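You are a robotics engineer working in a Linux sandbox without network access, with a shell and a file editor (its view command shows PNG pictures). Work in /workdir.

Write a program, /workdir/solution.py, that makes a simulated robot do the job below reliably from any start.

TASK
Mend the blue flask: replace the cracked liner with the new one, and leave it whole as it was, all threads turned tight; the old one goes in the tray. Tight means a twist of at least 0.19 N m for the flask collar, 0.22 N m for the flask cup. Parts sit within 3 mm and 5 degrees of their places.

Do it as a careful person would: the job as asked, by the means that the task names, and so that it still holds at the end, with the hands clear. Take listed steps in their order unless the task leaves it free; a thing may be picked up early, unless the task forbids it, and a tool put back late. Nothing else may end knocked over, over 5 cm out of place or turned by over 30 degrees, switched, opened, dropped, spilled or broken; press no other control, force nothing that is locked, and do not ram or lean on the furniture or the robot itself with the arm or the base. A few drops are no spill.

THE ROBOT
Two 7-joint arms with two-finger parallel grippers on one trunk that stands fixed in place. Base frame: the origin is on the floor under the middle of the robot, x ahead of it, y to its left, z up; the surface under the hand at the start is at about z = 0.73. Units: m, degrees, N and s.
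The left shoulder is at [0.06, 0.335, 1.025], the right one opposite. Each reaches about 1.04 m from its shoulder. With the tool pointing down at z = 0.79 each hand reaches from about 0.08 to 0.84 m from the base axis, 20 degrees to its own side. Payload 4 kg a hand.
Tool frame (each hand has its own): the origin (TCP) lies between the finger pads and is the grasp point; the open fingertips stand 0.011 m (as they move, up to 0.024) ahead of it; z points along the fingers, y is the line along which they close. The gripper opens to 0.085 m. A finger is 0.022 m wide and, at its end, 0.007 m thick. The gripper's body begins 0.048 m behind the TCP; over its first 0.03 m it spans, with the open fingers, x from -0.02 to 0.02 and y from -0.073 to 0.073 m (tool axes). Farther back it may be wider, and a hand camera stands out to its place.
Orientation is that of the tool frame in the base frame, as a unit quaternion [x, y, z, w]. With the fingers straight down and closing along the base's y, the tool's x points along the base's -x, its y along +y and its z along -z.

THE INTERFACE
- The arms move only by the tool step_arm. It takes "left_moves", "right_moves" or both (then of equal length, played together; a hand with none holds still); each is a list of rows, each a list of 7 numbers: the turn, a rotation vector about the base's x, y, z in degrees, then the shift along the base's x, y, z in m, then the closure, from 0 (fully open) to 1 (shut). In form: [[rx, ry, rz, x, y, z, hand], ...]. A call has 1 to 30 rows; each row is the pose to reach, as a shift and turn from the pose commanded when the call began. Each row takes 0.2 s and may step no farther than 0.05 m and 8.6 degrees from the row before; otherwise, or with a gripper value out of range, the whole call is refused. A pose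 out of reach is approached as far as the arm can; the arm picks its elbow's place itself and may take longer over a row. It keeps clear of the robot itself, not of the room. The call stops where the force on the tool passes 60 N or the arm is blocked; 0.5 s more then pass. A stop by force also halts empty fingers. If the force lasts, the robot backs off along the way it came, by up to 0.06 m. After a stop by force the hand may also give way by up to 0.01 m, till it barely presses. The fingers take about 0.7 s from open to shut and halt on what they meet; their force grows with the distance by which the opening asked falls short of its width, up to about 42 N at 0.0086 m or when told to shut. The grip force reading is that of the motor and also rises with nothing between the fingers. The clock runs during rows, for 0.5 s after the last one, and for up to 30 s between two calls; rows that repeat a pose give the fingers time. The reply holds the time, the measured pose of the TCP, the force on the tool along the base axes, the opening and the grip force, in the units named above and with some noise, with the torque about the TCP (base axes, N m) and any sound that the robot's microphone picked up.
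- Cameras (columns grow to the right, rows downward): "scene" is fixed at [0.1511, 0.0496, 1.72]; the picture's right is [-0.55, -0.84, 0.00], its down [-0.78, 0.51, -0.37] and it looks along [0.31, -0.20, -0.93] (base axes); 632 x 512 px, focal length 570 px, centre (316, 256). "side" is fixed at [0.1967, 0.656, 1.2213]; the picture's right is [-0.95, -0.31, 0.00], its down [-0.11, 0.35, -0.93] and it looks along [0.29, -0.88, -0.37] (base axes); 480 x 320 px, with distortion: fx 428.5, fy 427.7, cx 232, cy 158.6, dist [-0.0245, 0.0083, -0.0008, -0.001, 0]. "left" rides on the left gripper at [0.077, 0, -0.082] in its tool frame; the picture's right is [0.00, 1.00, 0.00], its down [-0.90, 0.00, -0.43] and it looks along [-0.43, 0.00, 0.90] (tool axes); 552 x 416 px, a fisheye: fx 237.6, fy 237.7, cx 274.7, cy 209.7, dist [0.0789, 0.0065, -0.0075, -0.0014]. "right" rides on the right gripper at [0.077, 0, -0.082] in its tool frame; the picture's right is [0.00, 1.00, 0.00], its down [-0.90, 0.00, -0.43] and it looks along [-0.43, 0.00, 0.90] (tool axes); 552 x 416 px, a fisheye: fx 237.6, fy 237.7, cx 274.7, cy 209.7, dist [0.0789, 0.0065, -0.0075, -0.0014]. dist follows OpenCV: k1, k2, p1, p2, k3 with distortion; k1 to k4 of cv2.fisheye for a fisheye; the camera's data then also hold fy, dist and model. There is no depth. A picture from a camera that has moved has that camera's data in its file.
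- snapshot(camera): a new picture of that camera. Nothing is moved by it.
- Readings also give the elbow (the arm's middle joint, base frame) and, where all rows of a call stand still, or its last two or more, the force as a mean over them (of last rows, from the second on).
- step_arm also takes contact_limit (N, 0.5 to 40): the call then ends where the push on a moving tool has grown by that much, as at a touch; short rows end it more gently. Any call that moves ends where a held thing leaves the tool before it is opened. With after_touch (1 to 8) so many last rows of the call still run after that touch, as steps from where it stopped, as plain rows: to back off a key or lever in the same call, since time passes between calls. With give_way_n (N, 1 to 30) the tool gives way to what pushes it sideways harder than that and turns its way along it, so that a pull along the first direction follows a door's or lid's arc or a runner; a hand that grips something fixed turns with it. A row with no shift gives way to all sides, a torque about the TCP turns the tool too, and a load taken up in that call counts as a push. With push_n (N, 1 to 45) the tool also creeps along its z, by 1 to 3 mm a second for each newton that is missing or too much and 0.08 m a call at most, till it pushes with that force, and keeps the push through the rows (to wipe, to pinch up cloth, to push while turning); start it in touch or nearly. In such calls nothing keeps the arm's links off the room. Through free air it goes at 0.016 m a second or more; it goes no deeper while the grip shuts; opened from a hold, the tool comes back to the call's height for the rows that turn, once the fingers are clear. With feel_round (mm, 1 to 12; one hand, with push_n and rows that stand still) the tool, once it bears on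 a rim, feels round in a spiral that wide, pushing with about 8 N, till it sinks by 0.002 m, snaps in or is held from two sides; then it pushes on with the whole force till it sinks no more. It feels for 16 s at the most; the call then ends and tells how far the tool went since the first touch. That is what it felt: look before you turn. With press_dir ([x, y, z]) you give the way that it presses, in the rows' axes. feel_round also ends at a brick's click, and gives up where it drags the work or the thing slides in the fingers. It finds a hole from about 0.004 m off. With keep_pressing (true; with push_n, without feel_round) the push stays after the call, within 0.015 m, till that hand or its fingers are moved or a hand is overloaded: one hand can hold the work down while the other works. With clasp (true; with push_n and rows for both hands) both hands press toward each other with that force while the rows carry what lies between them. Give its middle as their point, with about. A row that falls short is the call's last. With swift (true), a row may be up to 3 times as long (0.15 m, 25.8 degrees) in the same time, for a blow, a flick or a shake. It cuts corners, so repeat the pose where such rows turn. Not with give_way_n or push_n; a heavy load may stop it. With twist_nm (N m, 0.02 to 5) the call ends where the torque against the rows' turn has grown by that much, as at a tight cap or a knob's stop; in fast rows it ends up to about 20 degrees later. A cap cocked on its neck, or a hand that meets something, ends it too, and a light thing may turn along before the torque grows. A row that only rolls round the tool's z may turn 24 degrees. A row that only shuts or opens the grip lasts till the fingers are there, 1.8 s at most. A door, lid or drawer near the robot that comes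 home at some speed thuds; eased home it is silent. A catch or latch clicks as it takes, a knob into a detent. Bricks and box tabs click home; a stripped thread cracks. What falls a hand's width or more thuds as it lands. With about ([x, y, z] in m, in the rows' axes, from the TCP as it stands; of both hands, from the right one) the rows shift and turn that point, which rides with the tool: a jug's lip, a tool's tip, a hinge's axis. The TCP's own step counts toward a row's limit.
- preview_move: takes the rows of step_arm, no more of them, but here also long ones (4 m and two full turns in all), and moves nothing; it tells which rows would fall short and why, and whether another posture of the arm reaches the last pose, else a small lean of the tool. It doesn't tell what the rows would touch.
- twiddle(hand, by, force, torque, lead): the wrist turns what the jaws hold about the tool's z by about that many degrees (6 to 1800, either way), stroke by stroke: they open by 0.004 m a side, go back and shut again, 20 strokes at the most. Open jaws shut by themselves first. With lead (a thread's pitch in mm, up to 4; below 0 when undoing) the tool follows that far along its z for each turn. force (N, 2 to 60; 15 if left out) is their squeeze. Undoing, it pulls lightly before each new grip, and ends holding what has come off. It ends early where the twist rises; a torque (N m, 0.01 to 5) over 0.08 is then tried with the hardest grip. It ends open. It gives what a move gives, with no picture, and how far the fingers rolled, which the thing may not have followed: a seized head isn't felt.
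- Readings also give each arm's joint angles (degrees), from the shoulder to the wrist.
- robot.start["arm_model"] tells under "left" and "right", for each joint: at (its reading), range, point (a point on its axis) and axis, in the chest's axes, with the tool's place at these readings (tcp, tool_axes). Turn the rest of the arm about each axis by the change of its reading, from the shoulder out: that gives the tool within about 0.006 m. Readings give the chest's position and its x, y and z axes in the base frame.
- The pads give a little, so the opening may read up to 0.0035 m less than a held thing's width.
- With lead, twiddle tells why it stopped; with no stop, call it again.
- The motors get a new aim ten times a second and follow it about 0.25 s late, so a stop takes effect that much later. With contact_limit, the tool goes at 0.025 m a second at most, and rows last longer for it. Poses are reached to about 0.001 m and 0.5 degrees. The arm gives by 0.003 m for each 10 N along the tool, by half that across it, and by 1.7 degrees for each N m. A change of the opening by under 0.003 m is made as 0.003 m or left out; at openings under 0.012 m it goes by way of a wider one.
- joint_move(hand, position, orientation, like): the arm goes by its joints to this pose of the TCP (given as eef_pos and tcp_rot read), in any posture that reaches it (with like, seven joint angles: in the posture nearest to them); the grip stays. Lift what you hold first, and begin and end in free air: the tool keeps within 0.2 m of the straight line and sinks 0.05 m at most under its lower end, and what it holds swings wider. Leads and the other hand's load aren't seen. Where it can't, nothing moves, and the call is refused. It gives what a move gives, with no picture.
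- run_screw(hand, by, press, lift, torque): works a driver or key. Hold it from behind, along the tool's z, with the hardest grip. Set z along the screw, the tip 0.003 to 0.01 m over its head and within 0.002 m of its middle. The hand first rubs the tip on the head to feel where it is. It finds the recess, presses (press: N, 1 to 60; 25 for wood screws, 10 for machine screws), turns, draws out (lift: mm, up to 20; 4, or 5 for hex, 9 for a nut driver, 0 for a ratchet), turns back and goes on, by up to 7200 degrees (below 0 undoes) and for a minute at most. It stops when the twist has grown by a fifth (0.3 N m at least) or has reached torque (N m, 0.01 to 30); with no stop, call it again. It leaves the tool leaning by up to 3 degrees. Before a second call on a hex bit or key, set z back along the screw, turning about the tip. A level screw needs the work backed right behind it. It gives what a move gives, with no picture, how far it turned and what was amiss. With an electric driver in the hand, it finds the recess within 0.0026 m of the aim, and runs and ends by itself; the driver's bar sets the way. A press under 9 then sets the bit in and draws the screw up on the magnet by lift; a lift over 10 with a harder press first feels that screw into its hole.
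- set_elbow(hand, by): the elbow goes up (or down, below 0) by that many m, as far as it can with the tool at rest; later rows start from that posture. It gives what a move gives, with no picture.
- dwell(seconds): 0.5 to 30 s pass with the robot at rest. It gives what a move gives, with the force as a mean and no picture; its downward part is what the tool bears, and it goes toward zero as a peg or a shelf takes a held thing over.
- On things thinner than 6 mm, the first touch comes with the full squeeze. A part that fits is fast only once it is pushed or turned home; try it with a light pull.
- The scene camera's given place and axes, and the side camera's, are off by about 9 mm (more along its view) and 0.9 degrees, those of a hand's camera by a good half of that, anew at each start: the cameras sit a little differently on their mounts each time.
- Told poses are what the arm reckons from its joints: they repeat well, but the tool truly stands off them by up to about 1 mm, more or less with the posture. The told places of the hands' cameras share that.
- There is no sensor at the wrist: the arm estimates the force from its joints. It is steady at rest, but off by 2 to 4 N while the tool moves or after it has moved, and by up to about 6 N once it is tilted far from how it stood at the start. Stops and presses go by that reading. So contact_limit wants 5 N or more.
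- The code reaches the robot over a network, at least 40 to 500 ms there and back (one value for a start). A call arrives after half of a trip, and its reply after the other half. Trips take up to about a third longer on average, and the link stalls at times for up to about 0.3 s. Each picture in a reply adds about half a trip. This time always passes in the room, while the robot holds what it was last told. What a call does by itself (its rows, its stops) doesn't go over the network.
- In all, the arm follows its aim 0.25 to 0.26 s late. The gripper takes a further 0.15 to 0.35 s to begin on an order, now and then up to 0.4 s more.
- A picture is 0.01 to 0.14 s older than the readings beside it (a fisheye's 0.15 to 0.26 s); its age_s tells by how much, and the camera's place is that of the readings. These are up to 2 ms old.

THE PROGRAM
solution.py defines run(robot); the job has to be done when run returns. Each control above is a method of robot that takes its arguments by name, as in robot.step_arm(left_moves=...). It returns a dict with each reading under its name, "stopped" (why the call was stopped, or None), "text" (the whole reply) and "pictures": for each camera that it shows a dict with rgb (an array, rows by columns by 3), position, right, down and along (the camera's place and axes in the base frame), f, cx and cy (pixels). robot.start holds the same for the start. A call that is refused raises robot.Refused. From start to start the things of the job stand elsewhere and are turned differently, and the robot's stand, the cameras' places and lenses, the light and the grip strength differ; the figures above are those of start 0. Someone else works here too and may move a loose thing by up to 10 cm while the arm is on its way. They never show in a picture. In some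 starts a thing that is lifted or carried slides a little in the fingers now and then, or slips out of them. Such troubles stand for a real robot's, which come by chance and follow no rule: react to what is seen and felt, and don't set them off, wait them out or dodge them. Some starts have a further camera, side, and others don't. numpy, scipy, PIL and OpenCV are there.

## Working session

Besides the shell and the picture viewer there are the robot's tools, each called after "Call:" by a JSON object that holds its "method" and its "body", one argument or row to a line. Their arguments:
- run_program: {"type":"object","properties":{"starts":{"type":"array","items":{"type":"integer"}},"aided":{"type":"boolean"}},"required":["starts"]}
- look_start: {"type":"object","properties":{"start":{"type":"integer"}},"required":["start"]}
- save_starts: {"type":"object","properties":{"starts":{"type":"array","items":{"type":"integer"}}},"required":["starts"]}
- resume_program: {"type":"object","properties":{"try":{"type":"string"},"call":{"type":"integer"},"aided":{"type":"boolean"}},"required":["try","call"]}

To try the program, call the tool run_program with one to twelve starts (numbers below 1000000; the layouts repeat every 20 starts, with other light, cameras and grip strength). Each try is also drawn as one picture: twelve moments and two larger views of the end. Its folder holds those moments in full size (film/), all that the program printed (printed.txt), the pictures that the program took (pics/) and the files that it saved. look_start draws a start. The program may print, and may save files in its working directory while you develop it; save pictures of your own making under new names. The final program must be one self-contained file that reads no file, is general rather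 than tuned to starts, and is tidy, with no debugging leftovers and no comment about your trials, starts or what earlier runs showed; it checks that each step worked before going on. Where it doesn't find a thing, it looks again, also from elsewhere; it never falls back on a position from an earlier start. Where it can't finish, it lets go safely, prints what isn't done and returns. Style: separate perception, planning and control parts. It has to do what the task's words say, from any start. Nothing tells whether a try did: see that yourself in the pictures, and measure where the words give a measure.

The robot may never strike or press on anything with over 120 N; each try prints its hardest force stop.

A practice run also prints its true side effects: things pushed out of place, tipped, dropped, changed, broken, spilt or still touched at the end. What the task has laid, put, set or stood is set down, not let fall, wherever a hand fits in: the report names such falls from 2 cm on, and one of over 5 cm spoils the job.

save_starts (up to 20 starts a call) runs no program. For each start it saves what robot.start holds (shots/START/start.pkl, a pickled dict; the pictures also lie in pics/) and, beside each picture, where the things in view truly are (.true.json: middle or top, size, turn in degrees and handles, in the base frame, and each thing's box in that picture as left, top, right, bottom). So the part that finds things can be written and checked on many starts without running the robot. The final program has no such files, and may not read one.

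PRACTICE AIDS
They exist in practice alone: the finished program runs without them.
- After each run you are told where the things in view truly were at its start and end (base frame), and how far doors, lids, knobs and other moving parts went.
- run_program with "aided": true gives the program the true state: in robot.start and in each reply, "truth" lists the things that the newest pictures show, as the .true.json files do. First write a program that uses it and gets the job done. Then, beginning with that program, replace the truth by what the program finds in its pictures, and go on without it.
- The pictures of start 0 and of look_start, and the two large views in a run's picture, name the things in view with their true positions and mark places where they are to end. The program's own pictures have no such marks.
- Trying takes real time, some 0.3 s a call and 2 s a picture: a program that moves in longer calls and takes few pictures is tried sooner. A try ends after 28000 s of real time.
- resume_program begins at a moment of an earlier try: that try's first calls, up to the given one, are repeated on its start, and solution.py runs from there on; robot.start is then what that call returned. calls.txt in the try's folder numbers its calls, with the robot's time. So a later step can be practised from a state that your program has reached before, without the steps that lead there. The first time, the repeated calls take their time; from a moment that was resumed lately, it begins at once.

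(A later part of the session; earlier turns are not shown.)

```bash
cd /workdir && cat src/c_find.py
```

```text
# ======================================================================================
# Perception: finding and measuring the round parts
# ======================================================================================

SEEN, SURE = 0.2, 0.3       # qualities of a match


@dataclass
class Pose:
    """Where a round part is: the middle of its foot and the direction of its axis."""
    foot: np.ndarray
    axis: np.ndarray
    quality: float = 0.0

    @property
    def xy(self):
        return self.foot[:2]

    def moved(self, shift, turn, pivot):
        matrix = rotation(turn)
        return Pose(pivot + matrix @ (self.foot - pivot) + shift, matrix @ self.axis)


def contour(shape, pose, eye):
    """The points of a part's silhouette and circular edges that can be seen from eye, with their tangents."""
    toward = eye - pose.foot
    eye_height = toward @ pose.axis
    front = toward - eye_height * pose.axis + 1e-9 * np.cross(pose.axis, (0.6, 0.8, 0.1))
    distance = np.linalg.norm(front)
    frame = np.array([front / distance, np.cross(pose.axis, front / distance), pose.axis])
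    points, tangents = [], []
    for radius, height in shape.rings:
        angle = np.linspace(0, 2 * np.pi, int(radius / 0.0003), endpoint=False)
        points.append(np.column_stack([radius * np.cos(angle), radius * np.sin(angle), 0 * angle + height]))
        tangents.append(np.column_stack([-np.sin(angle), np.cos(angle), 0 * angle]))
    for (r0, h0), (r1, h1) in zip(shape.outline, shape.outline[1:]):
        share = np.arange(0.0015, h1 - h0, 0.003) / (h1 - h0)
        radius, height, slope = r0 + share * (r1 - r0), h0 + share * (h1 - h0), (r1 - r0) / (h1 - h0)
        cos = (radius - slope * (height - eye_height)) / distance
        radius, height, cos = (v[abs(cos) < 0.98] for v in (radius, height, cos))
        for sin in (np.sqrt(1 - cos ** 2), -np.sqrt(1 - cos ** 2)):
            points.append(np.column_stack([radius * cos, radius * sin, height]))
            tangents.append(np.column_stack([slope * cos, slope * sin, 0 * cos + 1]))
    points, tangents = np.concatenate(points), np.concatenate(tangents)
    sight = (distance, 0, eye_height) - points
    sight /= np.linalg.norm(sight, axis=1, keepdims=True)
    along = points[:, None] + sight[:, None] * np.geomspace(0.002, 0.2, 16)[:, None]
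    hidden = (np.hypot(along[..., 0], along[..., 1]) < shape.radius_at(along[..., 2]) - 0.0005).any(1)
    return pose.foot + points[~hidden] @ frame, tangents[~hidden] @ frame


def edges_across(view, pixels, normals, reach):
    """How much like an edge the picture is at each half pixel along each normal, from 0 to 1."""
    steps = np.arange(-2 * reach, 2 * reach + 1) / 2
    line = pixels[:, None] + normals[:, None] * steps[:, None]
    aside = normals[:, None, ::-1] * (1, -1)
    tones = sum(view.read(view.tones, line + k * aside) for k in (-1.2, 0, 1.2)) / 3
    slope = np.linalg.norm(np.gradient(tones, 0.5, axis=1), axis=2)
    lengthwise = np.linalg.norm(view.read(view.tones, line + aside) - view.read(view.tones, line - aside), axis=2) / 2
    strength = slope / (ndimage.maximum_filter1d(slope, 9, axis=1) + lengthwise + 2.5)
    return strength ** 2 * view.read(view.clear, line)


def fit(shape, views, pose, freedoms, pivot=None):
    """Moves a part's pose, within freedoms (rows of shift and turn), till its contour lies on edges in the views."""
    pivot = pose.foot if pivot is None else pivot
    freedoms = np.array(freedoms, float)
    for span, count in ((1.0, {1: 41, 2: 33, 3: 23}[len(freedoms)]), (0.3, 11), (0.12, 9)):
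        trials = np.stack(np.meshgrid(*[np.linspace(-span, span, count)] * len(freedoms)), -1).reshape(-1, len(freedoms))
        scores, total = np.zeros(len(trials)), 1e-9
        for view in views:
            points, tangents = contour(shape, pose, view.origin)
            seen = view.read(view.clear, view.project(points)) > 0.5
            if seen.sum() < 20:
                continue
            points, pixels = points[seen], view.project(points[seen])
            course = view.project(points + 1e-4 * tangents[seen]) - pixels
            weight = np.minimum(np.linalg.norm(course, axis=1) / 0.05, 1.0)
            normals = course[:, ::-1] * (1, -1) / np.linalg.norm(course, axis=1, keepdims=True)
            rates = np.array([((view.project(points + 0.01 * (f[:3] + np.cross(np.radians(f[3:]), points - pivot)))
                                - pixels) * normals).sum(1) * 100 for f in freedoms])
            reach = int(min(abs(rates).sum(0).max() * span, 80)) + 4
            blur = np.median(np.linalg.norm(rates, axis=0)) * span / (count - 1) * 2
            edges = ndimage.gaussian_filter1d(edges_across(view, pixels, normals, reach), max(blur, 0.3), axis=1)
            places = np.clip(2 * (trials @ rates + reach), 0, 4 * reach - 1e-3)
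            index, rows = places.astype(int), np.arange(len(points))
            scores += (edges[rows, index] * (1 - places + index) + edges[rows, index + 1] * (places - index)) @ weight
            total += weight.sum()
        best = (scores / total - 0.02 * (trials ** 2).sum(1)).argmax()
        step = trials[best] @ freedoms
        pose, pivot = pose.moved(step[:3], step[3:], pivot), pivot + step[:3]
        pose.quality = scores[best] / total
    return pose


def colour_share(shape, views, pose):
    """How well the top of a part at this pose has the part's colour; 0 where it cannot be seen."""
    inner = shape is COLLAR
    radius, height = (0.0245, 0.0265) if inner else (0.7 * shape.rings[0][0], shape.height)
    across = np.linalg.svd(pose.axis[None])[2][1:]
    points = pose.foot + height * pose.axis + radius * heading(np.arange(0, 360, 15)).T @ across
    votes = np.concatenate([view.read(view.colours[shape.colour], view.project(points))
                            [view.read(view.clear, view.project(points)) > 0.5] for view in views])
    return votes.mean() if len(votes) > 6 else 0.0


def top_likeness(shape, views, grid, foot_height):
    """For each cell, how much the views agree that the round top of an upright part lies over it."""
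    radius, height = shape.rings[0]
    cells = np.arange(-int(0.04 / grid.step), int(0.04 / grid.step) + 1) * grid.step
    spread, angle = np.hypot(cells[:, None], cells), np.arctan2(cells, cells[:, None])
    ring = np.exp(-0.5 * ((spread - radius) / (0.6 * grid.step)) ** 2)
    disc = abs(spread - 0.022) < 0.004 if shape is COLLAR else spread < 0.85 * radius
    total, seen = 0.0, 0.0
    for view in views:
        pixels = view.project(grid.points(foot_height + height))
        clear = view.read(view.clear, pixels)
        down, across = np.gradient(view.read(view.tones, pixels), axis=(0, 1))
        scale = cv2.erode(clear, np.ones((3, 3))) / ((down ** 2 + across ** 2).sum(2) + 25)
        edge = (cv2.filter2D((down ** 2 - across ** 2).sum(2) * scale, -1, ring * np.cos(2 * angle) / ring.sum())
                + cv2.filter2D(2 * (down * across).sum(2) * scale, -1, ring * np.sin(2 * angle) / ring.sum()))
        colour = cv2.filter2D(view.read(view.colours[shape.colour], pixels) * clear, -1, disc / disc.sum())
        total = total + np.maximum(edge, 0) * colour
        seen = seen + cv2.filter2D(clear, -1, disc / disc.sum())
    return total / (seen + 0.15 * len(views))


def sliding(reach, lift=0.0):
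    """Freedoms of a part that stands upright."""
    return [(reach, 0, 0, 0, 0, 0), (0, reach, 0, 0, 0, 0)] + [(0, 0, lift, 0, 0, 0)] * (lift > 0)


def judge(shape, views, foot):
    """The pose of an upright part close to a place; its quality tells how well the views bear it out."""
    pose = fit(shape, views, Pose(foot, UP), sliding(0.005))
    return replace(pose, quality=pose.quality * colour_share(shape, views, pose))


def find(shape, views, foot_height, near=None, reach=0.13, allowed=None):
    """The likeliest pose of an upright part, anywhere on the table or near a point; None if it is not seen."""
    grid = Grid(0.002) if near is None else Grid(0.002, near[:2] - reach - 0.04, near[:2] + reach + 0.04)
    likeness = top_likeness(shape, views, grid, foot_height)
    if near is not None:
        likeness *= np.linalg.norm(grid.xy - near[:2], axis=2) < reach
    if allowed is not None:
        likeness *= allowed(grid.xy)
    peaks = (likeness == ndimage.maximum_filter(likeness, 11)) & (likeness > max(0.04, 0.4 * likeness.max()))
    found = [judge(shape, views, at(xy, foot_height)) for xy in grid.xy[peaks][np.argsort(-likeness[peaks])[:4]]]
    say('find', shape.name, [(round(p.quality, 2), p.xy.round(4).tolist()) for p in found[:3]])
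    return max((pose for pose in found if pose.quality > SEEN), key=lambda pose: pose.quality, default=None)


def track(shape, views, known, allowed):
    """A part's pose near its known one; None if the views do not show it."""
    pose = judge(shape, views, known.foot)
    if pose.quality > SURE:
        return pose
    other = find(shape, views, known.foot[2], known.xy, allowed=allowed)
    if other and other.quality > max(SURE, 1.5 * pose.quality):
        return other
    return pose if pose.quality > SEEN else None


# ======================================================================================
# Perception: the tray and the rest of the table
# ======================================================================================

@dataclass
class Tray:
    xy: np.ndarray
    yaw: float

    def outside(self, xy):
        """How far points lie outside the rim, seen from above; below zero inside."""
        offset = np.asarray(xy) - self.xy
        beyond = abs(np.stack([offset @ heading(self.yaw), offset @ heading(self.yaw + 90)], -1)) - TRAY_SIZE[:2] / 2
        return np.linalg.norm(np.maximum(beyond, 0), axis=-1) + np.minimum(beyond.max(-1), 0)


def tally(views, grid, height, colour):
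    """Per cell at a height: the summed share of a colour over the views, and how many views see it."""
    votes, seen = 0.0, 0.0
    for view in views:
        pixels = view.project(grid.points(height))
        clear = view.read(view.clear, pixels)
        votes, seen = votes + view.read(view.colours[colour], pixels) * clear, seen + clear
    return votes, seen


def find_tray(views, table, known=None):
    """The dull rectangle of the tray's size with wood round it; known if nothing fits clearly better."""
    grid = Grid(0.004) if known is None else Grid(0.004, known.xy - 0.28, known.xy + 0.28)
    wood, seen = tally(views, grid, table + 0.7 * TRAY_SIZE[2], "wood")
    dull = tally(views, grid, table + 0.7 * TRAY_SIZE[2], "dull")[0]
    patch = Grid(grid.step, (-0.16, -0.16), (0.161, 0.161)).xy
    best, tray, to_beat = 0.0, None, 0.35 if known is None else 0.6
    for yaw in np.arange(0, 180, 3):
        outside = Tray(np.zeros(2), yaw).outside(patch)
        score = 1.0
        for votes, zone in ((dull, outside < -0.004), (wood, abs(outside - 0.014) < 0.009)):
            kernel = (zone / zone.sum()).astype(np.float32)
            share, covered = (cv2.filter2D(v, -1, kernel, borderType=cv2.BORDER_CONSTANT)
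                            for v in (votes / (seen + 0.01), seen / (seen + 0.01)))
            score = score * share / np.maximum(covered, 0.6)
        if known is not None:
            distance = np.linalg.norm(grid.xy - known.xy, axis=2)
            score *= distance < 0.13
            if abs(wrap(2 * (yaw - known.yaw))) < 10:
                to_beat = max(to_beat, 1.25 * score[distance < 0.008].max())
        if score.max() > best:
            best, tray = score.max(), Tray(grid.xy[score > 0.99 * score.max()].mean(0), yaw)
    say('tray', round(best, 2), round(to_beat, 2), tray)
    return tray if best > to_beat else known


class Surroundings:
    """The bare table and whatever else stands on it, leaving out the things of the job."""

    def __init__(self, views, table, tray, spots):
        self.grid, self.table = Grid(0.01), table
        votes, seen = tally(views, self.grid, table, "wood")
        bare = votes > np.clip(0.3 * seen, 0.6, 1.8)
        on_table = np.maximum.accumulate(bare, axis=0)
        bare |= on_table & (tray.outside(self.grid.xy) < 0.025)
        for xy in spots:
            bare |= on_table & (np.linalg.norm(self.grid.xy - xy, axis=2) < 0.055)
        self.bare_reach = (ndimage.distance_transform_edt(np.pad(bare, 1))[1:-1, 1:-1] - 0.5) * self.grid.step

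        clutter = ~bare & (seen > 0.5) & (on_table | ~bare.any(0))
        pale = ndimage.uniform_filter(tally(views, self.grid, table, "pale")[0] / (seen + 0.01), 9) > 0.3
        boards = ndimage.binary_opening(clutter & pale, np.ones((6, 6)))
        heights = np.where(clutter, 0.015, -1.0)
        for row in range(1, len(heights)):
            heights[row] = np.where(boards[row], np.clip(heights[row - 1], 0, 0.27) + 0.016, heights[row])
        self.heights = heights
        free = np.arange(0, 0.45, self.grid.step) > heights[..., None]
        self.distances = (ndimage.distance_transform_edt(free) - 0.5) * self.grid.step

    def bare_radius(self, xy):
        """Radius of the bare wood round points."""
        return self.grid.read(self.bare_reach, xy)

    def distance(self, points):
        cells = (points - at(self.grid.low, self.table)) / self.grid.step
        values = ndimage.map_coordinates(self.distances, cells.reshape(-1, 3).T, order=1, mode="nearest")
        return values.reshape(points.shape[:-1])
```

```bash
cd /workdir && cat src/d_plan.py src/e_control.py
```

```text
# ======================================================================================
# Planning
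# ======================================================================================

TRAVEL_HEIGHT = 0.27        # of an empty hand over the table
HEADROOM = 0.025            # of a carried part over the flask
LOW_CARRY = 0.015           # of a part that is only shifted on the table
STANDOFF = 0.125            # of the holding hand from the flask's axis, before it closes in
WORK_REACH = 0.61           # of the flask from the right shoulder


@dataclass(frozen=True)
class Arm:
    """Reach and orientations of one arm; side is 1 for the left and -1 for the right."""
    side: int

    @property
    def shoulder(self):
        return np.array([0.06, 0.335 * self.side, 1.025])

    def spread(self, xy):
        return np.linalg.norm(np.asarray(xy)[..., :2] - self.shoulder[:2], axis=-1)

    def bearing(self, xy):
        return np.degrees(np.arctan2(xy[1] - self.shoulder[1], xy[0] - self.shoulder[0]))

    def down(self, xy, roll, lean=0.0):
        """Fingers down; at roll 0 the wrist is in the middle of its range and a lean points the fingers outward."""
        return rotation((self.bearing(xy) + roll) * UP) @ np.diag([1.0, -1.0, -1.0]) @ rotation([0, lean, 0])

    def roll(self, xy, orientation):
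        return wrap(np.degrees(np.arctan2(orientation[0, 1], -orientation[1, 1])) - self.bearing(xy))

    def elbow_and_wrist(self, position, orientation):
        """With the elbow at its highest; None where the pose is out of easy reach."""
        upper, fore = 0.4208, 0.3143
        wrist = position - 0.3095 * orientation[:, 2]
        distance = np.linalg.norm(wrist - self.shoulder)
        if not 0.27 < distance < 0.716:
            return None
        line = (wrist - self.shoulder) / distance
        along = (upper ** 2 - fore ** 2 + distance ** 2) / (2 * distance)
        lift = (UP - line * line[2]) / np.sqrt(1 - line[2] ** 2)
        elbow = self.shoulder + along * line + np.sqrt(upper ** 2 - along ** 2) * lift
        return (elbow, wrist) if (wrist - elbow) @ orientation[:, 2] / fore > np.cos(np.radians(110)) else None

    def reaches(self, position, orientation):
        return self.elbow_and_wrist(position, orientation) is not None

    def upright_joints(self, xy, roll):
        return [-self.side * self.bearing(xy), 20, 0, 75, 0, 90, -self.side * roll]

    def rest_pose(self):
        position = np.array([0.40, 0.02 + 0.28 * self.side, 1.10])
        return position, self.down(position, 0)

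    def survey_poses(self):
        """Poses from which the table is seen from many sides, heights and slants."""
        for x, y, z, roll, lean in ((0.42, 0.17, 1.08, 60, (-18, -10)), (0.53, 0.16, 1.12, -25, (0, 0)),
                                    (0.52, 0.20, 1.05, -20, (-24, 0)), (0.46, 0.15, 1.06, -110, (0, 0)),
                                    (0.42, 0.20, 1.08, -40, (0, -24))):
            position = np.array([x, 0.04 + self.side * y, z])
            slant = rotation([self.side * lean[0], lean[1], 0])
            yield position, slant @ self.down(position, -self.side * roll)


LEFT, RIGHT = Arm(1), Arm(-1)
SIDEWAYS_JOINTS = [0, 50, 0, 110, 90, -90, 0]


def sideways(azimuth):
    """Fingers nearly level and pointing along an azimuth, with the camera on top."""
    return rotation(azimuth * UP) @ rotation([0, 3, 0]) @ np.array([[0.0, 0, 1], [0, -1, 0], [1, 0, 0]])


def hand_balls(position, orientation, gap):
    """Gripper, camera and wrist as balls (x, y, z, radius) in the base frame."""
    balls = [(0, 0, -0.09, 0.04), (-0.033, 0, -0.092, 0.022), (0.077, 0, -0.107, 0.025)]
    balls += [(0, 0, -back, 0.047) for back in (0.15, 0.20, 0.25)]
    for side in (-1, 1):
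        balls += [(0.006, side * (gap / 2 + 0.005), 0.014, 0.007), (-0.006, side * (gap / 2 + 0.005), 0.014, 0.007),
                  (0, side * (gap / 2 + 0.006), -0.008, 0.012), (0, side * (gap / 2 + 0.014), -0.038, 0.019),
                  (0, side * 0.035, -0.065, 0.024), (0.03, side * 0.025, -0.152, 0.032), (0, side * 0.04, -0.31, 0.05)]
    balls = np.array(balls)
    return np.column_stack([position + balls[:, :3] @ orientation.T, balls[:, 3]])


def open_gap(shape):
    return min(shape.width + 0.024, FULL_GAP)


def grip_position(shape, foot, orientation):
    """Where the tool's centre goes to grip an upright part; a leaning hand pivots about the fingertips."""
    slant = np.hypot(*orientation[:2, 2])
    return foot + (shape.grip_height - 0.0155 + 0.005 * slant) * UP - 0.0155 * orientation[:, 2]


def beyond(first, second):
    """Signed distance from a solid, given how far a point lies beyond it in two directions at right angles."""
    return np.hypot(np.maximum(first, 0), np.maximum(second, 0)) + np.minimum(np.maximum(first, second), 0)


@dataclass
class Hold:
    """How the left hand holds the flask: from which side, where, and how high it carries it there."""
    azimuth: float
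    spot: np.ndarray
    lift: float


@dataclass
class Scene:
    """What is known of the table: the flask, the parts that stand loose, the tray and the left hand's hold."""
    surroundings: Surroundings
    tray: Tray
    flask: Pose
    fitted: list
    loose: dict
    hold: Hold = None

    @property
    def table(self):
        return self.surroundings.table

    def without(self, part):
        return replace(self, loose={other: pose for other, pose in self.loose.items() if other != part})

    def having(self, part, xy):
        return replace(self, loose={**self.loose, part: Pose(at(xy, self.table), UP)})

    def vacant(self, part, xy):
        """Whether a loose part could stand at these points, which nothing else is known to take up."""
        others = [(CASING, self.flask), *self.without(part).loose.items()]
        free = np.all([np.linalg.norm(xy - pose.xy, axis=-1) > part.radius + other.radius - 0.008
                       for other, pose in others], axis=0)
        return free & (self.tray.outside(xy) > 0) if part is NEW_LINER else free

    def hold_pose(self, xy, azimuth, back=0.0):
        return at(xy - back * heading(azimuth), self.table + CASING.grip_height), sideways(azimuth)

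    def clearance(self, balls, flask=True):
        """The least distance of each set of balls from the things on the table."""
        points = balls[..., :3]
        distance = np.minimum(self.surroundings.distance(points),
                              beyond(self.tray.outside(points[..., :2]), points[..., 2] - self.table - TRAY_SIZE[2]))
        posts = [(pose.xy, part.radius, pose.foot[2] + part.height) for part, pose in self.loose.items()]
        if flask:
            posts += [(self.flask.xy, part.radius, self.table + part.seat + part.height)
                      for part in (CASING, *self.fitted)]
        if self.hold:
            holder = hand_balls(*self.hold_pose(self.flask.xy, self.hold.azimuth), CASING.width)
            posts += [(ball[:2], ball[3], ball[2] + ball[3]) for ball in holder]
        for xy, radius, top in posts:
            distance = np.minimum(distance, beyond(np.linalg.norm(points[..., :2] - xy, axis=-1) - radius,
                                                   points[..., 2] - top))
        return (distance - balls[..., 3]).min(-1)


def best_grip(scene, arm, part, foot, lean, margin=0.006):
    """The freest orientation for gripping or releasing a part that stands at foot, with its cost; None if none."""
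    scene, choices = scene.without(part), []
    highest = scene.table + max(TRAVEL_HEIGHT, CASING.height + HEADROOM + part.grip_height)
    for roll in range(-120, 121, 15):
        orientation = arm.down(foot, roll, lean)
        position = grip_position(part, foot, orientation)
        if arm.reaches(position, orientation) and arm.reaches(at(position, highest), orientation):
            choices.append((roll, orientation, hand_balls(position, orientation, open_gap(part))))
    if not choices:
        return None
    room = scene.clearance(np.array([balls for _, _, balls in choices]))
    costs = 10 * np.maximum(0.025 - room, 0) + [0.0003 * abs(roll) for roll, _, _ in choices]
    best = np.where(room > margin, costs, np.inf).argmin()
    return (costs[best], choices[best][1]) if room[best] > margin else None


def plan_grip(scene, arm, part, foot):
    """Cost, orientation and lean for picking a part up; only a liner may be taken with a leaning hand."""
    for lean in (0, 12, 24) if part in (NEW_LINER, OLD_LINER) else (0,):
        grip = best_grip(scene, arm, part, foot, lean)
        if grip:
            return grip[0] + 0.01 * lean, grip[1], lean
    return None


def plan_route(scene, arm, part, start, goal, height):
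    """Waypoints and the lowest foot height, from height on, at which a held part gets from start to goal."""
    scene, ring = scene.without(part), heading(np.arange(0, 360, 30)).T
    levels = ((0, 0), (0, part.radius), (part.grip_height - 0.024, part.width / 2 + 0.012),
              (part.grip_height + 0.025, part.width / 2 + 0.035), (part.grip_height + 0.08, 0.10))
    body = np.concatenate([np.column_stack([radius * ring, np.full((len(ring), 2), (z, 0))]) for z, radius in levels])
    vias = (start + goal) / 2 + Grid(0.04, (-0.2, -0.2), (0.21, 0.21)).xy.reshape(-1, 2)
    vias = vias[(arm.spread(vias) > 0.3) & (arm.spread(vias) < max(arm.spread(start), arm.spread(goal), 0.58))]
    vias = vias[np.argsort(np.linalg.norm(vias - start, axis=1) + np.linalg.norm(vias - goal, axis=1))]

    def room(a, b, z):
        line = np.linspace(a, b, int(np.linalg.norm(b - a) / 0.012) + 2)
        if z < scene.table + 0.025 and scene.surroundings.bare_radius(line).min() < 0.01:
            return -1.0
        return scene.clearance(body + np.column_stack([line, np.full((len(line), 2), (z, 0))])[:, None]).min()

    for z in height + np.array([0.0, 0.02, 0.04]):
        needed = min(0.012, room(start, start, z) - 0.002, room(goal, goal, z) - 0.002)
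        if needed < -0.012:
            continue
        if room(start, goal, z) > needed:
            return [goal], z
        for via in vias:
            if room(start, via, z) > needed and room(via, goal, z) > needed:
                return [via, goal], z
    return None


def spots_for(scene, part, near):
    """Places on bare wood where the right hand can stand a part and fetch it again, with costs, best first."""
    scene = scene.without(part)
    xy = scene.surroundings.grid.xy[::2, ::2].reshape(-1, 2)
    spread, bare, from_tray = RIGHT.spread(xy), scene.surroundings.bare_radius(xy), scene.tray.outside(xy)
    usable = (bare > part.radius + 0.015) & (from_tray > part.radius + 0.015) & (spread > 0.3) & (spread < 0.64)
    usable &= xy[:, 1] > -0.34
    cost = (np.linalg.norm(xy - near, axis=1) + 4 * np.maximum(0.075 - bare, 0) + 3 * np.maximum(0.06 - from_tray, 0)
            + 2 * np.maximum(abs(spread - 0.46) - 0.10, 0) + 2 * np.maximum(-0.25 - xy[:, 1], 0))
    others = [(scene.flask.xy, 0.14)] + [(pose.xy, 0.13 if max(other.height, part.height) > 0.1 else 0.10)
                                         for other, pose in scene.loose.items()]
    for place, berth in others:
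        distance = np.linalg.norm(xy - place, axis=1)
        usable &= distance > berth - 0.03
        cost += 6 * np.maximum(berth - distance, 0)
    for index in np.flatnonzero(usable)[np.argsort(cost[usable])]:
        grip = best_grip(scene, RIGHT, part, at(xy[index], scene.table), 0, margin=0.012)
        if grip:
            yield cost[index] + grip[0], xy[index]


def spot_in_tray(scene, lean=0):
    """The place on the tray's middle line, as near its centre as may be, where the old liner can be stood."""
    for along in (0, 0.02, -0.02, 0.04, -0.04, 0.06, -0.06):
        foot = at(scene.tray.xy + along * heading(scene.tray.yaw), scene.table + TRAY_FLOOR)
        if best_grip(scene, RIGHT, OLD_LINER, foot, lean, margin=0.015):
            return foot
    return None


def hold_fits(scene, hold, margin):
    """Whether the left hand can take the flask and bring it to the work spot, and the right hand turn above it."""
    start = scene.flask.xy
    poses = [scene.hold_pose(start, hold.azimuth, back) for back in (STANDOFF, STANDOFF / 2, 0)]
    if not all(LEFT.reaches(*pose) for pose in (poses[0], poses[2], scene.hold_pose(hold.spot, hold.azimuth))):
        return False
    balls = [hand_balls(*pose, FULL_GAP) for pose in poses]
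    balls.append(hand_balls(*scene.hold_pose(hold.spot, hold.azimuth), FULL_GAP))
    above = at(hold.spot, scene.table + COLLAR.seat + COLLAR.grip_height)
    balls += [hand_balls(above, RIGHT.down(above, roll), FULL_GAP) for roll in range(-120, 121, 30)]
    if scene.clearance(np.array(balls), flask=False).min() < margin:
        return False
    if not hold.lift:
        return True
    rim = np.column_stack([CASING.radius * heading(np.arange(0, 360, 30)).T, np.zeros((12, 2))])
    carried = [np.vstack([hand_balls(*scene.hold_pose(xy, hold.azimuth), FULL_GAP), rim + (*xy, scene.table, 0),
                          rim + (*xy, scene.table + 0.1, 0)]) + (0, 0, hold.lift, 0)
               for xy in np.linspace(start, hold.spot, 20)]
    room = scene.clearance(np.array(carried), flask=False)
    return room.min() > min(margin, 0.01, room[0] - 0.002)


def possible_holds(scene, margin):
    """Ways to hold the flask at the few nearest spots that suit both hands, whatever the new liner's place."""
    scene, start = scene.without(NEW_LINER), scene.flask.xy
    xy = scene.surroundings.grid.xy[::2, ::2].reshape(-1, 2)
    xy = xy[(abs(RIGHT.spread(xy) - 0.48) < WORK_REACH - 0.50) & (scene.surroundings.bare_radius(xy) > 0.06)
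            & (scene.tray.outside(xy) > 0.045) & (np.linalg.norm(xy - start, axis=1) > 0.02)]
    spots = list(xy[np.argsort(np.linalg.norm(xy - start, axis=1))])
    if 0.33 < RIGHT.spread(start) < WORK_REACH:
        spots.insert(0, start)
    taken = []
    for spot in spots[:120]:
        if len(taken) == 3 or any(np.linalg.norm(spot - other) < 0.06 for other in taken):
            continue
        holds = []
        for azimuth in range(-95, -44, 10):
            ways = (Hold(azimuth, spot, lift) for lift in ((0.0,) if spot is start else (LOW_CARRY, 0.05)))
            holds += [next((hold for hold in ways if hold_fits(scene, hold, margin)), None)]
        if any(holds):
            taken.append(spot)
            yield from filter(None, holds)


def plan_liner_move(scene, hold, margin):
    """Cost, arm and place for getting the new liner out of the hold's way and into the right hand's reach."""
    foot = scene.loose[NEW_LINER].foot
    working = replace(scene, hold=hold, flask=Pose(at(hold.spot, scene.table), UP))
    grip = plan_grip(working, RIGHT, NEW_LINER, foot)
    if grip and RIGHT.spread(foot) < 0.68 and hold_fits(scene, hold, margin + 0.005):
        return grip[0], None, foot[:2]
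    grips = {arm: plan_grip(scene, arm, NEW_LINER, foot) for arm in (LEFT, RIGHT)}
    arms = sorted((arm for arm in grips if grips[arm]), key=lambda arm: grips[arm][0])
    for cost, xy in islice(spots_for(working, NEW_LINER, (foot[:2] + hold.spot) / 2), 60):
        if np.linalg.norm(xy - scene.flask.xy) < 0.11 or not hold_fits(scene.having(NEW_LINER, xy), hold, margin + 0.005):
            continue
        for arm in arms:
            if best_grip(scene, arm, NEW_LINER, at(xy, scene.table), grips[arm][2]):
                route = plan_route(scene, arm, NEW_LINER, foot[:2], xy, scene.table + LOW_CARRY)
                if route:
                    return 0.1 + cost + grips[arm][0] + 5 * (route[1] - scene.table), arm, xy
    return None


def plan_work(scene):
    """The cheapest hold, with the arm that first moves the new liner (None if it stays) and the liner's place."""
    scene = replace(scene, hold=None)
    for margin in (0.012, 0.004):
        plans = []
        for hold in possible_holds(scene, margin):
            cost, arm, place = 0.0, None, None
            working = replace(scene, hold=hold, flask=Pose(at(hold.spot, scene.table), UP))
            if NEW_LINER in scene.loose:
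                move = plan_liner_move(scene, hold, margin)
                if move is None:
                    continue
                cost, arm, place = move
                working = working.having(NEW_LINER, place)
            if OLD_LINER in scene.fitted:
                if spot_in_tray(working) is None:
                    cost += 0.5
                for part in scene.fitted[:0:-1]:
                    parking, xy = next(spots_for(working, part, hold.spot), (2.0, hold.spot))
                    cost, working = cost + 0.5 * parking, working.having(part, xy)
            cost += (0.25 + 2 * hold.lift + np.linalg.norm(hold.spot - scene.flask.xy)) * (hold.lift > 0)
            plans.append((cost + 0.002 * abs(hold.azimuth + 75), hold, arm, place))
        if plans:
            say('plan', margin, len(plans), min(plan[0] for plan in plans))
            return min(plans, key=lambda plan: plan[0])[1:]
    return None


# ======================================================================================
# Control: the two hands
# ======================================================================================

class Trouble(Exception):
    """A step did not work."""


@dataclass
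class Load:
    """A part in a hand: its foot in the tool frame, and the lean of the hand at which it is upright."""
    part: Shape
    foot: np.ndarray
    lean: float


class Rig:
    """The robot with its newest readings."""

    def __init__(self, robot):
        self.robot, self.readings = robot, dict(robot.start)
        self.left, self.right = Hand(self, "left"), Hand(self, "right")

    def call(self, name, **arguments):
        try:
            reply = getattr(self.robot, name)(**arguments)
        except self.robot.Refused as refusal:
            raise Trouble(f"{name} was refused: {refusal}") from refusal
        self.readings.update(reply)
        return reply

    def move(self, goals, step=0.035, settle=False, **options):
        """Takes hands along straight lines to {hand: (position, orientation)}; tells whether it was stopped."""
        legs = {hand: hand.leg(*goal) for hand, goal in goals.items()}
        count = int(max(1, *(np.ceil(max(np.linalg.norm(shift) / step, (abs(spin) + np.linalg.norm(tilt)) / 8))
                             for shift, spin, tilt in legs.values())))
        shares, done = [*np.arange(1, count + 1) / count] + [1.0] * settle, 0.0
        for first in range(0, len(shares), 20):
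            batch, rows = shares[first:first + 20], {}
            for hand, (shift, spin, tilt) in legs.items():
                turns = [Rotation.from_rotvec(share * spin * UP, degrees=True)
                         * Rotation.from_rotvec(share * tilt, degrees=True) for share in (done, *batch)]
                rows[hand.name + "_moves"] = [
                    [*(turn * turns[0].inv()).as_rotvec(degrees=True), *(shift * (share - done)), hand.closure]
                    for share, turn in zip(batch, turns[1:])]
            if self.call("step_arm", **{key: np.array(r).tolist() for key, r in rows.items()}, **options)["stopped"]:
                return True
            done = batch[-1]
        return False


class Hand:
    """One arm with its gripper and camera."""

    def __init__(self, rig, name):
        self.rig, self.name, self.arm = rig, name, LEFT if name == "left" else RIGHT
        self.camera, self.closure, self.load = Camera(), 0.0, None

    def reading(self, key):
        return np.array(self.rig.readings[f"{self.name}_{key}"], float)

    @property
    def position(self):
        return self.reading("eef_pos")

    @property
    def orientation(self):
        return Rotation.from_quat(self.reading("tcp_rot")).as_matrix()

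    @property
    def gap(self):
        return float(self.reading("finger_gap"))

    def look(self):
        return View(self.rig.call("snapshot", camera=self.name)["pictures"][self.name], self.camera, self.gap)

    def leg(self, position, orientation):
        """Shift, turn about the vertical and remaining tilt to a pose; the wrist goes the way round that is open."""
        now, spin = self.orientation, 0.0
        if max(now[2, 2], orientation[2, 2]) < -0.7:
            wrist = -self.arm.side * self.reading("joint angles")[6]
            roll = wrist + wrap(self.arm.roll(self.position, now) - wrist)
            spin = (self.arm.roll(position, orientation) + self.arm.bearing(position)
                    - roll - self.arm.bearing(self.position))
        tilt = Rotation.from_matrix(rotation(-spin * UP) @ orientation @ now.T).as_rotvec(degrees=True)
        return position - self.position, spin, tilt

    def change_posture(self, position, orientation, joints):
        self.rig.call("joint_move", hand=self.name, position=[float(v) for v in position],
                      orientation=Rotation.from_matrix(orientation).as_quat().tolist(),
                      like=[float(v) for v in joints])

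    def go(self, position=None, orientation=None, step=0.035):
        """Moves through free air and checks that it arrives."""
        position = self.position if position is None else position
        orientation = self.orientation if orientation is None else orientation
        if self.rig.move({self: (position, orientation)}, step, settle=True):
            raise Trouble(f"the {self.name} hand was stopped: {self.rig.readings['stopped']}")
        if np.linalg.norm(self.position - position) > 0.006:
            raise Trouble(f"the {self.name} hand fell short of a pose")

    def feel(self, shift, force=7.0):
        """Moves slowly by a shift, or till it touches something; tells whether it did."""
        return self.rig.move({self: (self.position + shift, self.orientation)}, 0.004, contact_limit=force)

    def feel_round(self, width):
        """Presses on and searches in a small spiral for the way down."""
        self.rows([(0, 0)] * 2, push_n=8, feel_round=1000 * width)

    def rows(self, rows, **options):
        """Plays rows of turn about the vertical and rise; tells whether it was stopped."""
        moves = [[0.0, 0.0, float(turn), 0.0, 0.0, float(rise), self.closure] for turn, rise in rows]
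        return bool(self.rig.call("step_arm", **{self.name + "_moves": moves}, **options)["stopped"])

    def turn(self, angle, pace, rise=0.0, **options):
        """Rolls about the vertical by pace degrees a row; tells whether it was stopped."""
        count = int(np.ceil(abs(angle) / pace))
        return self.rows(np.outer(np.arange(1, count + 1) / count, (angle, rise)), **options)

    def set_gap(self, gap):
        closure = float(np.clip(1 - gap / FULL_GAP, 0.0, 1.0))
        if closure != self.closure:
            self.closure = closure
            self.rows([(0, 0)])

    def grip(self, part):
        self.set_gap(0.0)
        if not self.has(part):
            raise Trouble(f"the {self.name} hand did not get hold of the {part.name}")

    def has(self, part):
        return -0.005 < self.gap - part.width < 0.003

    def raise_elbow(self):
        """Brings the elbow back up, where it stays clear of what stands beside the robot."""
        highest = self.arm.elbow_and_wrist(self.position, self.orientation)
        if highest and np.linalg.norm(highest[0] - self.reading("elbow")) > 0.07:
            self.rig.call("set_elbow", hand=self.name, by=float(highest[0][2] - self.reading("elbow")[2]))

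    @property
    def roll(self):
        return self.arm.roll(self.position, self.orientation)

    @property
    def load_pose(self):
        upright = self.orientation @ rotation([0, -self.load.lean, 0])
        return Pose(self.position + self.orientation @ self.load.foot, -upright[:, 2])

    def bring(self, foot, orientation, step=0.025):
        """Moves so that the foot of the held part comes to a place."""
        self.go(foot - orientation @ self.load.foot, orientation, step)
```

```bash
cd /workdir && cat src/f_job.py; cat dev/hook.py dev/mk.sh dev/show.py dev/replay.py
```

```text
# ======================================================================================
# The job
# ======================================================================================

STROKE = 210.0              # of the wrist when it turns a thread
TIGHT = 0.45                # N m, with a wide margin over what either thread needs


class Job:
    def __init__(self, robot):
        self.rig = Rig(robot)
        self.left, self.right = self.rig.left, self.rig.right
        self.scene, self.home = None, None

    # ---- looking

    def survey(self):
        hands = (self.left, self.right)
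        views = [View(self.rig.readings["pictures"][hand.name], hand.camera, hand.gap) for hand in hands]
        for hand in hands:
            position, roll = hand.position + 0.02 * UP, -100 * hand.arm.side
            hand.change_posture(position, hand.arm.down(position, roll), hand.arm.upright_joints(position, roll))
        for poses in zip(*(hand.arm.survey_poses() for hand in hands)):
            self.rig.move(dict(zip(hands, poses)), settle=True)
            views += [hand.look() for hand in hands]
        self.rig.move({hand: hand.arm.rest_pose() for hand in hands})
        for hand in hands:
            hand.camera.wood = learn_wood([view for view in views if view.camera is hand.camera])
        table, patches = calibrate(views)
        fitted = [OLD_LINER, COLLAR, STOPPER, CUP]
        flask = find(flask_shape(fitted), views, table)
        liner = find(NEW_LINER, views, table)
        tray = find_tray(views, table)
        if patches < 200 or None in (flask, liner, tray):
            raise Trouble("not everything was found")
        say('cal', table, self.left.camera.mount, self.left.camera.wood, self.right.camera.mount, self.right.camera.wood)
        surroundings = Surroundings(views, table, tray, [flask.xy, liner.xy])
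        self.scene = Scene(surroundings, tray, flask, fitted, {NEW_LINER: liner})

    def watch(self, views):
        """Follows the things that have been moved, as far as the views show them; tells whether any was."""
        scene = self.scene
        tray = find_tray(views, scene.table, scene.tray)
        moved, scene.tray = tray is not scene.tray, tray
        for part, known in list(scene.loose.items()):
            pose = track(part, views, known, partial(scene.vacant, part))
            if pose and np.linalg.norm(pose.xy - known.xy) > 0.01:
                scene.loose[part], moved = pose, True
                say('MOVED', part.name, known.xy, pose.xy)
        if scene.hold is None:
            pose = track(flask_shape(scene.fitted), views, scene.flask, None)
            if pose and np.linalg.norm(pose.xy - scene.flask.xy) > 0.01:
                say('MOVED flask', scene.flask.xy, pose.xy)
                scene.flask, moved = pose, True
        return moved

    def fly(self, hand, position, orientation):
        """Takes an empty hand up, over to a place and down to it."""
        height = max(self.scene.table + TRAVEL_HEIGHT, position[2])
        if np.linalg.norm(hand.position[:2] - position[:2]) > 0.015:
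            if hand.position[2] < height - 0.01:
                hand.go(at(hand.position, height))
            hand.raise_elbow()
            hand.go(at(position, height), orientation)
        if np.linalg.norm(hand.position - position) > 0.003 or abs(hand.orientation - orientation).max() > 0.02:
            hand.go(position, orientation, 0.02)

    def measure_flask(self):
        """Finds the held flask's axis from two opposite sides, which cancels and corrects the camera's error."""
        scene, hand, views = self.scene, self.right, []
        shape = flask_shape(scene.fitted)
        above = at(scene.flask.xy, scene.table + TRAVEL_HEIGHT - 0.01)
        for roll in (90, -90):
            self.fly(hand, above, RIGHT.down(above, roll))
            views.append(hand.look())
        first, second = (fit(shape, [view], scene.flask, sliding(0.006)) for view in views)
        say('flask', [p.name for p in scene.fitted], first.xy, second.xy, round(first.quality, 2), round(second.quality, 2))
        if min(first.quality, second.quality) < 0.2 or np.linalg.norm(first.xy - second.xy) > 0.008:
            raise Trouble("the flask does not look as it should")
        scene.flask = Pose((first.foot + second.foot) / 2, UP)
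        views[0].trim(scene.flask.foot - first.foot)
        views[1].place(hand.camera.mount)
        self.watch(views)

    def seat_error(self, part):
        """How far a part stands above its place on the flask, as the holding hand's camera sees it."""
        seat = self.scene.flask.foot + part.seat * UP
        pose = fit(part, [self.left.look()], Pose(seat + 0.007 * UP, UP), sliding(0.002, 0.010))
        say('height', part.name, pose.foot - seat, round(pose.quality, 2))
        return pose.foot[2] - seat[2]

    def locate(self, hand, part):
        """Hovers over a loose part till a second look confirms its place; gives the orientation for the grip."""
        scene = self.scene
        for attempt in range(5):
            known = scene.loose[part]
            plan = plan_grip(scene, hand.arm, part, known.foot)
            if plan is None:
                raise Trouble(f"the {part.name} cannot be gripped where it stands")
            _, orientation, lean = plan
            grip = grip_position(part, known.foot, orientation)
            hover = max(known.foot[2] + part.height + 0.07, scene.table + TRAVEL_HEIGHT * (attempt == 0))
            self.fly(hand, at(grip, hover), orientation)
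            pose = track(part, [hand.look()], known, partial(scene.vacant, part))
            if pose is None:
                raise Trouble(f"the {part.name} is not where it was")
            scene.loose[part] = pose
            if attempt and np.linalg.norm(pose.xy - known.xy) < 0.004:
                return orientation, lean
        raise Trouble(f"the {part.name} does not keep its place")

    # ---- moving parts

    def close_on(self, hand, part, foot, orientation, lean=0):
        """Comes down over a part with open fingers and grips it."""
        position = grip_position(part, foot, orientation)
        hand.set_gap(open_gap(part))
        hand.go(at(position, foot[2] + part.height + 0.03), orientation, 0.02)
        if hand.feel(position - hand.position, 9.0):
            raise Trouble(f"the fingers met something on the way to the {part.name}")
        hand.grip(part)
        hand.load = Load(part, hand.orientation.T @ (foot - hand.position) * (1, 0, 1), lean)

    def pick_up(self, hand, part):
        orientation, lean = self.locate(hand, part)
        self.close_on(hand, part, self.scene.loose[part].foot, orientation, lean)
        del self.scene.loose[part]

    def carry(self, hand, xy, orientation, height):
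        """Lifts the held part till its foot is at least at a height, and takes it over a place."""
        start = hand.load_pose
        route = plan_route(self.scene, hand.arm, hand.load.part, start.xy, xy, height)
        if route is None:
            raise Trouble(f"there is no free way for the {hand.load.part.name}")
        waypoints, z = route
        hand.bring(at(start.xy, z), hand.orientation)
        hand.raise_elbow()
        for point in waypoints[:-1]:
            hand.bring(at(point, z), hand.arm.down(point, hand.roll, hand.load.lean))
        hand.bring(at(xy, z), orientation)

    def let_go(self, hand):
        hand.set_gap(open_gap(hand.load.part))
        hand.load = None
        hand.go(at(hand.position, max(self.scene.table + TRAVEL_HEIGHT, hand.position[2] + 0.04)))

    def set_down(self, hand, choose_place, height):
        """Carries the held part to a place that is seen to be free, and stands it there."""
        part = hand.load.part
        for _ in range(4):
            foot = choose_place()
            grip = foot is not None and best_grip(self.scene, hand.arm, part, foot, hand.load.lean)
            if not grip:
                raise Trouble(f"there is no room to set the {part.name} down")
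            self.carry(hand, foot[:2], grip[1], height)
            if not self.watch([hand.look()]):
                break
        else:
            raise Trouble("things do not keep their places")
        if hand.load_pose.foot[2] > foot[2] + 0.05:
            hand.bring(foot + 0.04 * UP, grip[1], 0.02)
        touched = hand.feel((foot[2] - 0.008 - hand.load_pose.foot[2]) * UP, 6.0)
        say('down', part.name, touched, hand.load_pose.foot - foot)
        self.scene.loose[part] = Pose(at(hand.load_pose.xy, foot[2]), UP)
        self.let_go(hand)

    # ---- holding the flask

    def take_hold(self):
        scene, left = self.scene, self.left
        plan = plan_work(scene)
        if plan is None:
            raise Trouble("there is no room to hold the flask")
        hold, arm, place = plan
        say('hold', hold, arm, place)
        if arm:
            hand = left if arm is LEFT else self.right
            self.pick_up(hand, NEW_LINER)
            self.set_down(hand, lambda: at(place, scene.table), scene.table + LOW_CARRY)
            hand.go(*arm.rest_pose())
            hand.set_gap(FULL_GAP)
        left.change_posture(np.array([0.42, 0.22, 1.10]), sideways(hold.azimuth), SIDEWAYS_JOINTS)
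        position, orientation = scene.hold_pose(scene.flask.xy, hold.azimuth, STANDOFF)
        left.go(at(position, scene.table + TRAVEL_HEIGHT), orientation)
        if self.watch([self.right.look(), left.look()]):
            raise Trouble("something has been moved")
        shape, views = flask_shape(scene.fitted), []
        for back in (STANDOFF, STANDOFF / 2):
            left.go(*scene.hold_pose(scene.flask.xy, hold.azimuth, back), step=0.025)
            views.append(left.look())
            pose = fit(shape, views, scene.flask, sliding(0.005))
            say('side', pose.foot, round(pose.quality, 2))
            if pose.quality < 0.2:
                raise Trouble("the flask is not where it was")
            scene.flask = pose
        if left.feel(scene.hold_pose(scene.flask.xy, hold.azimuth)[0] - left.position, 9.0):
            raise Trouble("the fingers met something on the way to the flask")
        left.grip(CASING)
        scene.hold, self.home = hold, scene.flask.xy
        if hold.lift:
            self.shift_flask(hold.spot)

    def shift_flask(self, xy):
        scene, left = self.scene, self.left
        shift = at(xy - scene.flask.xy, 0.0)
        low = left.position
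        left.go(low + scene.hold.lift * UP, step=0.015)
        left.go(low + shift + scene.hold.lift * UP, step=0.015)
        left.look()
        touched = left.feel(-(scene.hold.lift + 0.006) * UP, 6.0)
        say('shift', touched, left.position - low - shift)
        left.set_gap(FULL_GAP)
        left.go(*scene.hold_pose(xy, scene.hold.azimuth))
        left.grip(CASING)
        scene.flask = Pose(at(xy, scene.table), UP)

    def release_hold(self):
        scene, left = self.scene, self.left
        if scene.hold.lift:
            self.shift_flask(self.home)
        left.set_gap(FULL_GAP)
        position, orientation = scene.hold_pose(scene.flask.xy, scene.hold.azimuth, STANDOFF)
        left.go(position, orientation, step=0.02)
        left.look()
        left.go(at(position, scene.table + TRAVEL_HEIGHT + 0.05))
        scene.hold = None

    # ---- threads

    def regrip(self, part, undone, roll):
        """Opens, rolls the wrist and takes a threaded part again; undone is how far it stands from tight."""
        hand, lift = self.right, np.clip(part.pitch * undone / 360, 0, THREAD_LENGTH)
        position = self.scene.flask.foot + (part.seat + lift + part.grip_height) * UP
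        hand.set_gap(open_gap(part))
        if not hand.load.lean and abs(roll - hand.roll) > 30:
            hand.turn(roll - hand.roll, 18)
        hand.go(position, RIGHT.down(position, roll))
        hand.grip(part)
        hand.load = Load(part, part.grip_height * UP, 0)

    def unscrew(self, part):
        hand = self.right
        for undone in STROKE * np.arange(1, 9):
            if hand.turn(STROKE, 7.5, part.pitch * STROKE / 360):
                raise Trouble(f"the {part.name} does not turn")
            if part.pitch * (undone - 45) / 360 > THREAD_LENGTH:
                before = hand.position
                if not hand.feel(0.012 * UP, 7.0):
                    return
                say('still on', part.name, undone)
                hand.go(before)
            self.regrip(part, undone, -STROKE / 2)
        raise Trouble(f"the {part.name} does not come off")

    def twist(self, samples):
        """The torque between the two hands about the vertical, as both feel it."""
        total = 0.0
        for sample in range(samples):
            if sample:
                self.rig.call("dwell", seconds=0.5)
            total += self.right.reading("ft_torque")[2] - self.left.reading("ft_torque")[2]
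        return total / (2 * samples)

    def tighten(self, slack):
        """Turns on in small steps; tells whether the twist is measured to be tight."""
        for _ in range(14):
            self.right.turn(-1.5, 1.5)
            say('tight', round(self.right.roll, 1), round(self.twist(1) - slack, 2))
            if self.twist(1) - slack > TIGHT and self.twist(4) - slack > TIGHT:
                return True
        return False

    def screw_on(self, part):
        hand = self.right
        undone = 360 * THREAD_LENGTH / part.pitch
        self.regrip(part, undone, STROKE / 2)
        slack = self.twist(4)
        for _ in range(14):
            if hand.roll < 20 - STROKE / 2:
                self.regrip(part, undone, STROKE / 2)
            start, room = hand.roll, hand.roll + STROKE / 2
            angle, pace = (undone - 40, 7.2) if undone > 60 else (75, 2.5)
            stopped = hand.turn(-min(angle, room), pace, push_n=5, twist_nm=0.32)
            say('screw', part.name, stopped, round(undone - start + hand.roll), hand.position, round(slack, 2))
            if stopped and self.tighten(slack):
                say('TIGHT at', round(undone - start + hand.roll))
                return
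            undone -= start - hand.roll
        raise Trouble(f"the {part.name} does not get tight")

    # ---- taking apart and putting together

    def take_off(self, part):
        scene, hand = self.scene, self.right
        self.measure_flask()
        foot = scene.flask.foot + part.seat * UP
        self.close_on(hand, part, foot, RIGHT.down(foot, -STROKE / 2 if part.pitch else -90))
        if part.pitch:
            self.unscrew(part)
        elif hand.feel(0.02 * UP, 12.0):
            raise Trouble(f"the {part.name} is stuck")
        scene.fitted.remove(part)
        height = scene.table + flask_shape(scene.fitted).height + HEADROOM
        if part is OLD_LINER:
            self.set_down(hand, lambda: spot_in_tray(scene), height)
        else:
            self.set_down(hand, lambda: at(next(spots_for(scene, part, scene.flask.xy))[1], scene.table), height)

    def seat(self, part):
        """Lowers the held part into its place, feeling for the way in where it catches on a rim."""
        hand, seat = self.right, self.scene.table + part.seat
        for attempt in range(3):
            if attempt:
                hand.feel_round(0.002 + 0.002 * attempt)
            touched = hand.feel((seat - 0.006 - hand.load_pose.foot[2]) * UP, 6.0)
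            say('seat', part.name, touched, hand.load_pose.foot - at(self.scene.flask.xy, seat))
            if hand.load_pose.foot[2] < seat + 0.03 and self.seat_error(part) < 0.003 + THREAD_LENGTH * (part.pitch > 0):
                return
        raise Trouble(f"the {part.name} does not go into its place")

    def put_on(self, part):
        scene, hand = self.scene, self.right
        self.measure_flask()
        if not scene.fitted:
            view = self.left.look()
            pose = fit(CASING, [view], scene.flask, sliding(0.005, 0.004))
            say('left trim', scene.flask.foot - pose.foot, round(pose.quality, 2))
            view.trim(scene.flask.foot - pose.foot)
        self.pick_up(hand, part)
        orientation = RIGHT.down(scene.flask.xy, STROKE / 2 if part.pitch else 0, hand.load.lean)
        self.carry(hand, scene.flask.xy, orientation, scene.table + flask_shape(scene.fitted).height + HEADROOM)
        hand.look()
        self.seat(part)
        if part.pitch:
            self.screw_on(part)
        scene.fitted.append(part)
        self.let_go(hand)
        self.seat_error(part)

    def mend(self):
        self.survey()
        self.take_hold()
        for part in (CUP, STOPPER, COLLAR, OLD_LINER):
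            self.take_off(part)
        for part in ASSEMBLY:
            self.put_on(part)
        self.right.go(*RIGHT.rest_pose())
        self.release_hold()


def run(robot):
    try:
        Job(robot).mend()
    except Trouble as trouble:
        print("Not done:", trouble)


# ---- development only: logs every call and reply
import json as _json
class _Spy:
    def __init__(s, r):
        s._r = r; s.start = r.start; s.Refused = r.Refused; s._f = open('calls.jsonl', 'w'); s._n = 0
        s._log('start', {}, r.start)
    def _plain(s, v):
        if isinstance(v, dict): return {k: s._plain(x) for k, x in v.items() if k not in ('rgb', 'box')}
        if isinstance(v, (list, tuple)): return [s._plain(x) for x in v]
        if isinstance(v, np.ndarray): return v.tolist()
        if isinstance(v, np.generic): return v.item()
        return v
    def _log(s, name, k, r):
        import sys
        stack = []; f = sys._getframe(2)
        while f and f.f_code.co_name != 'run': stack.append(f.f_code.co_name); f = f.f_back
        s._f.write(_json.dumps({'n': s._n, 'call': name, 'stack': stack[::-1], 'args': s._plain(k), 'reply': s._plain(r)}) + '\n'); s._f.flush()
    def say(s, *a):
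        s._f.write(_json.dumps({'n': s._n, 'call': 'say', 'text': ' '.join(str(v) for v in a)}) + '\n'); s._f.flush()
    def __getattr__(s, name):
        f = getattr(s._r, name)
        def call(**k):
            s._n += 1
            try: r = f(**k)
            except s._r.Refused as e:
                s.say('REFUSED', name, e); raise
            s._log(name, k, r); return r
        return call
_run = run
def run(robot):
    global say
    np.set_printoptions(precision=4, suppress=True, linewidth=200)
    spy = _Spy(robot); say = spy.say
    _run(spy)
#!/bin/bash
# mk.sh [experiment]: development build with the logging hook
cd /workdir; cat src/*.py "$@" dev/hook.py > solution.py; python -c "import solution"
import sys,json,glob,re,numpy as np
np.set_printoptions(precision=4,suppress=True,linewidth=200)
# show.py run [from_call] [to_call] [flags: c calls, t truth]
d=glob.glob('/workdir/runs/*'+sys.argv[1]+'*')[-1] if not sys.argv[1].startswith('/') else sys.argv[1]
a=int(sys.argv[2]) if len(sys.argv)>2 else 0; b=int(sys.argv[3]) if len(sys.argv)>3 else 10**6; fl=sys.argv[4] if len(sys.argv)>4 else ''
last={}; t=0
for l in open(d+'/calls.jsonl'):
    c=json.loads(l)
    if c['call']!='say': t=c['reply'].get('time_s',t)
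    ch=[]
    if c['call']!='say':
        for x in c['reply'].get('truth') or []:
            if 'centre' in x and re.search('flask|liner|tray',x['name']):
                v=(*x['centre'],x.get('tilt',0),x.get('yaw',0)); o=last.get(x['name'])
                if o is None or np.abs(np.array(v[:3])-o[:3]).max()>0.0015 or abs(v[3]-o[3])>1 or ('y' in fl and abs(v[4]-o[4])>2):
                    ch.append(f"{x['name'].replace('flask ','')} {v[:3]} t{v[3]} y{v[4]:.0f}"); last[x['name']]=v
    if not a<=c['n']<=b: continue
    if c['call']=='say': print(c['n'],f'{t:.0f}s',c['text'].replace('np.float64','').replace('np.float32','')[:230]); continue
    r=c['reply']
    if ch and 't' in fl: print(c['n'],'   T',*ch,sep=' | ')
    if 'c' in fl and c['call'] not in('snapshot','start'):
        h='left' if 'left_moves' in c['args'] and 'right_moves' not in c['args'] or c['args'].get('hand')=='left' else 'right'
        print(c['n'],f'{t:.0f}s','/'.join(c['stack'][-4:-1]),h[0],r[h+'_eef_pos'],'F',r[h+'_wrist_force'],'gap',r[h+'_finger_gap'],(r['stopped'] or '')[:70],r.get('sound') or r.get('sounds') or '')
    elif r.get('stopped') and 's' in fl: print(c['n'],'STOP',r['stopped'][:100])
# replay.py run [from]: feeds a recorded try's replies to the current sources till the calls differ
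exec(open('/workdir/dev/lib.py').read())
np.set_printoptions(precision=4)
class End(BaseException): pass
class Fake:
    class Refused(Exception): pass
    def __init__(s,L): s.L=[c for c in L if c['call']!='say']; s.start=s.L[0]['reply']; s.n=0
    def __getattr__(s,name):
        def call(**k):
            s.n+=1
            if s.n>=len(s.L) or s.L[s.n]['call']!=name or set(k)!=set(s.L[s.n]['args']):
                raise End(f'{s.n}: {name} {list(k)}')
            return s.L[s.n]['reply']
        return call
if __name__=='__main__':
    d=glob.glob('/workdir/runs/*'+sys.argv[1]+'*')[-1]; F=Fake(load_run(d)); first=int(sys.argv[2]) if len(sys.argv)>2 else 0
    say=lambda *a: F.n>=first and print(F.n,*[str(x).replace('np.float64','')[:200] for x in a])
    try: run(F)
    except End as e: print('diverged at',e)
```

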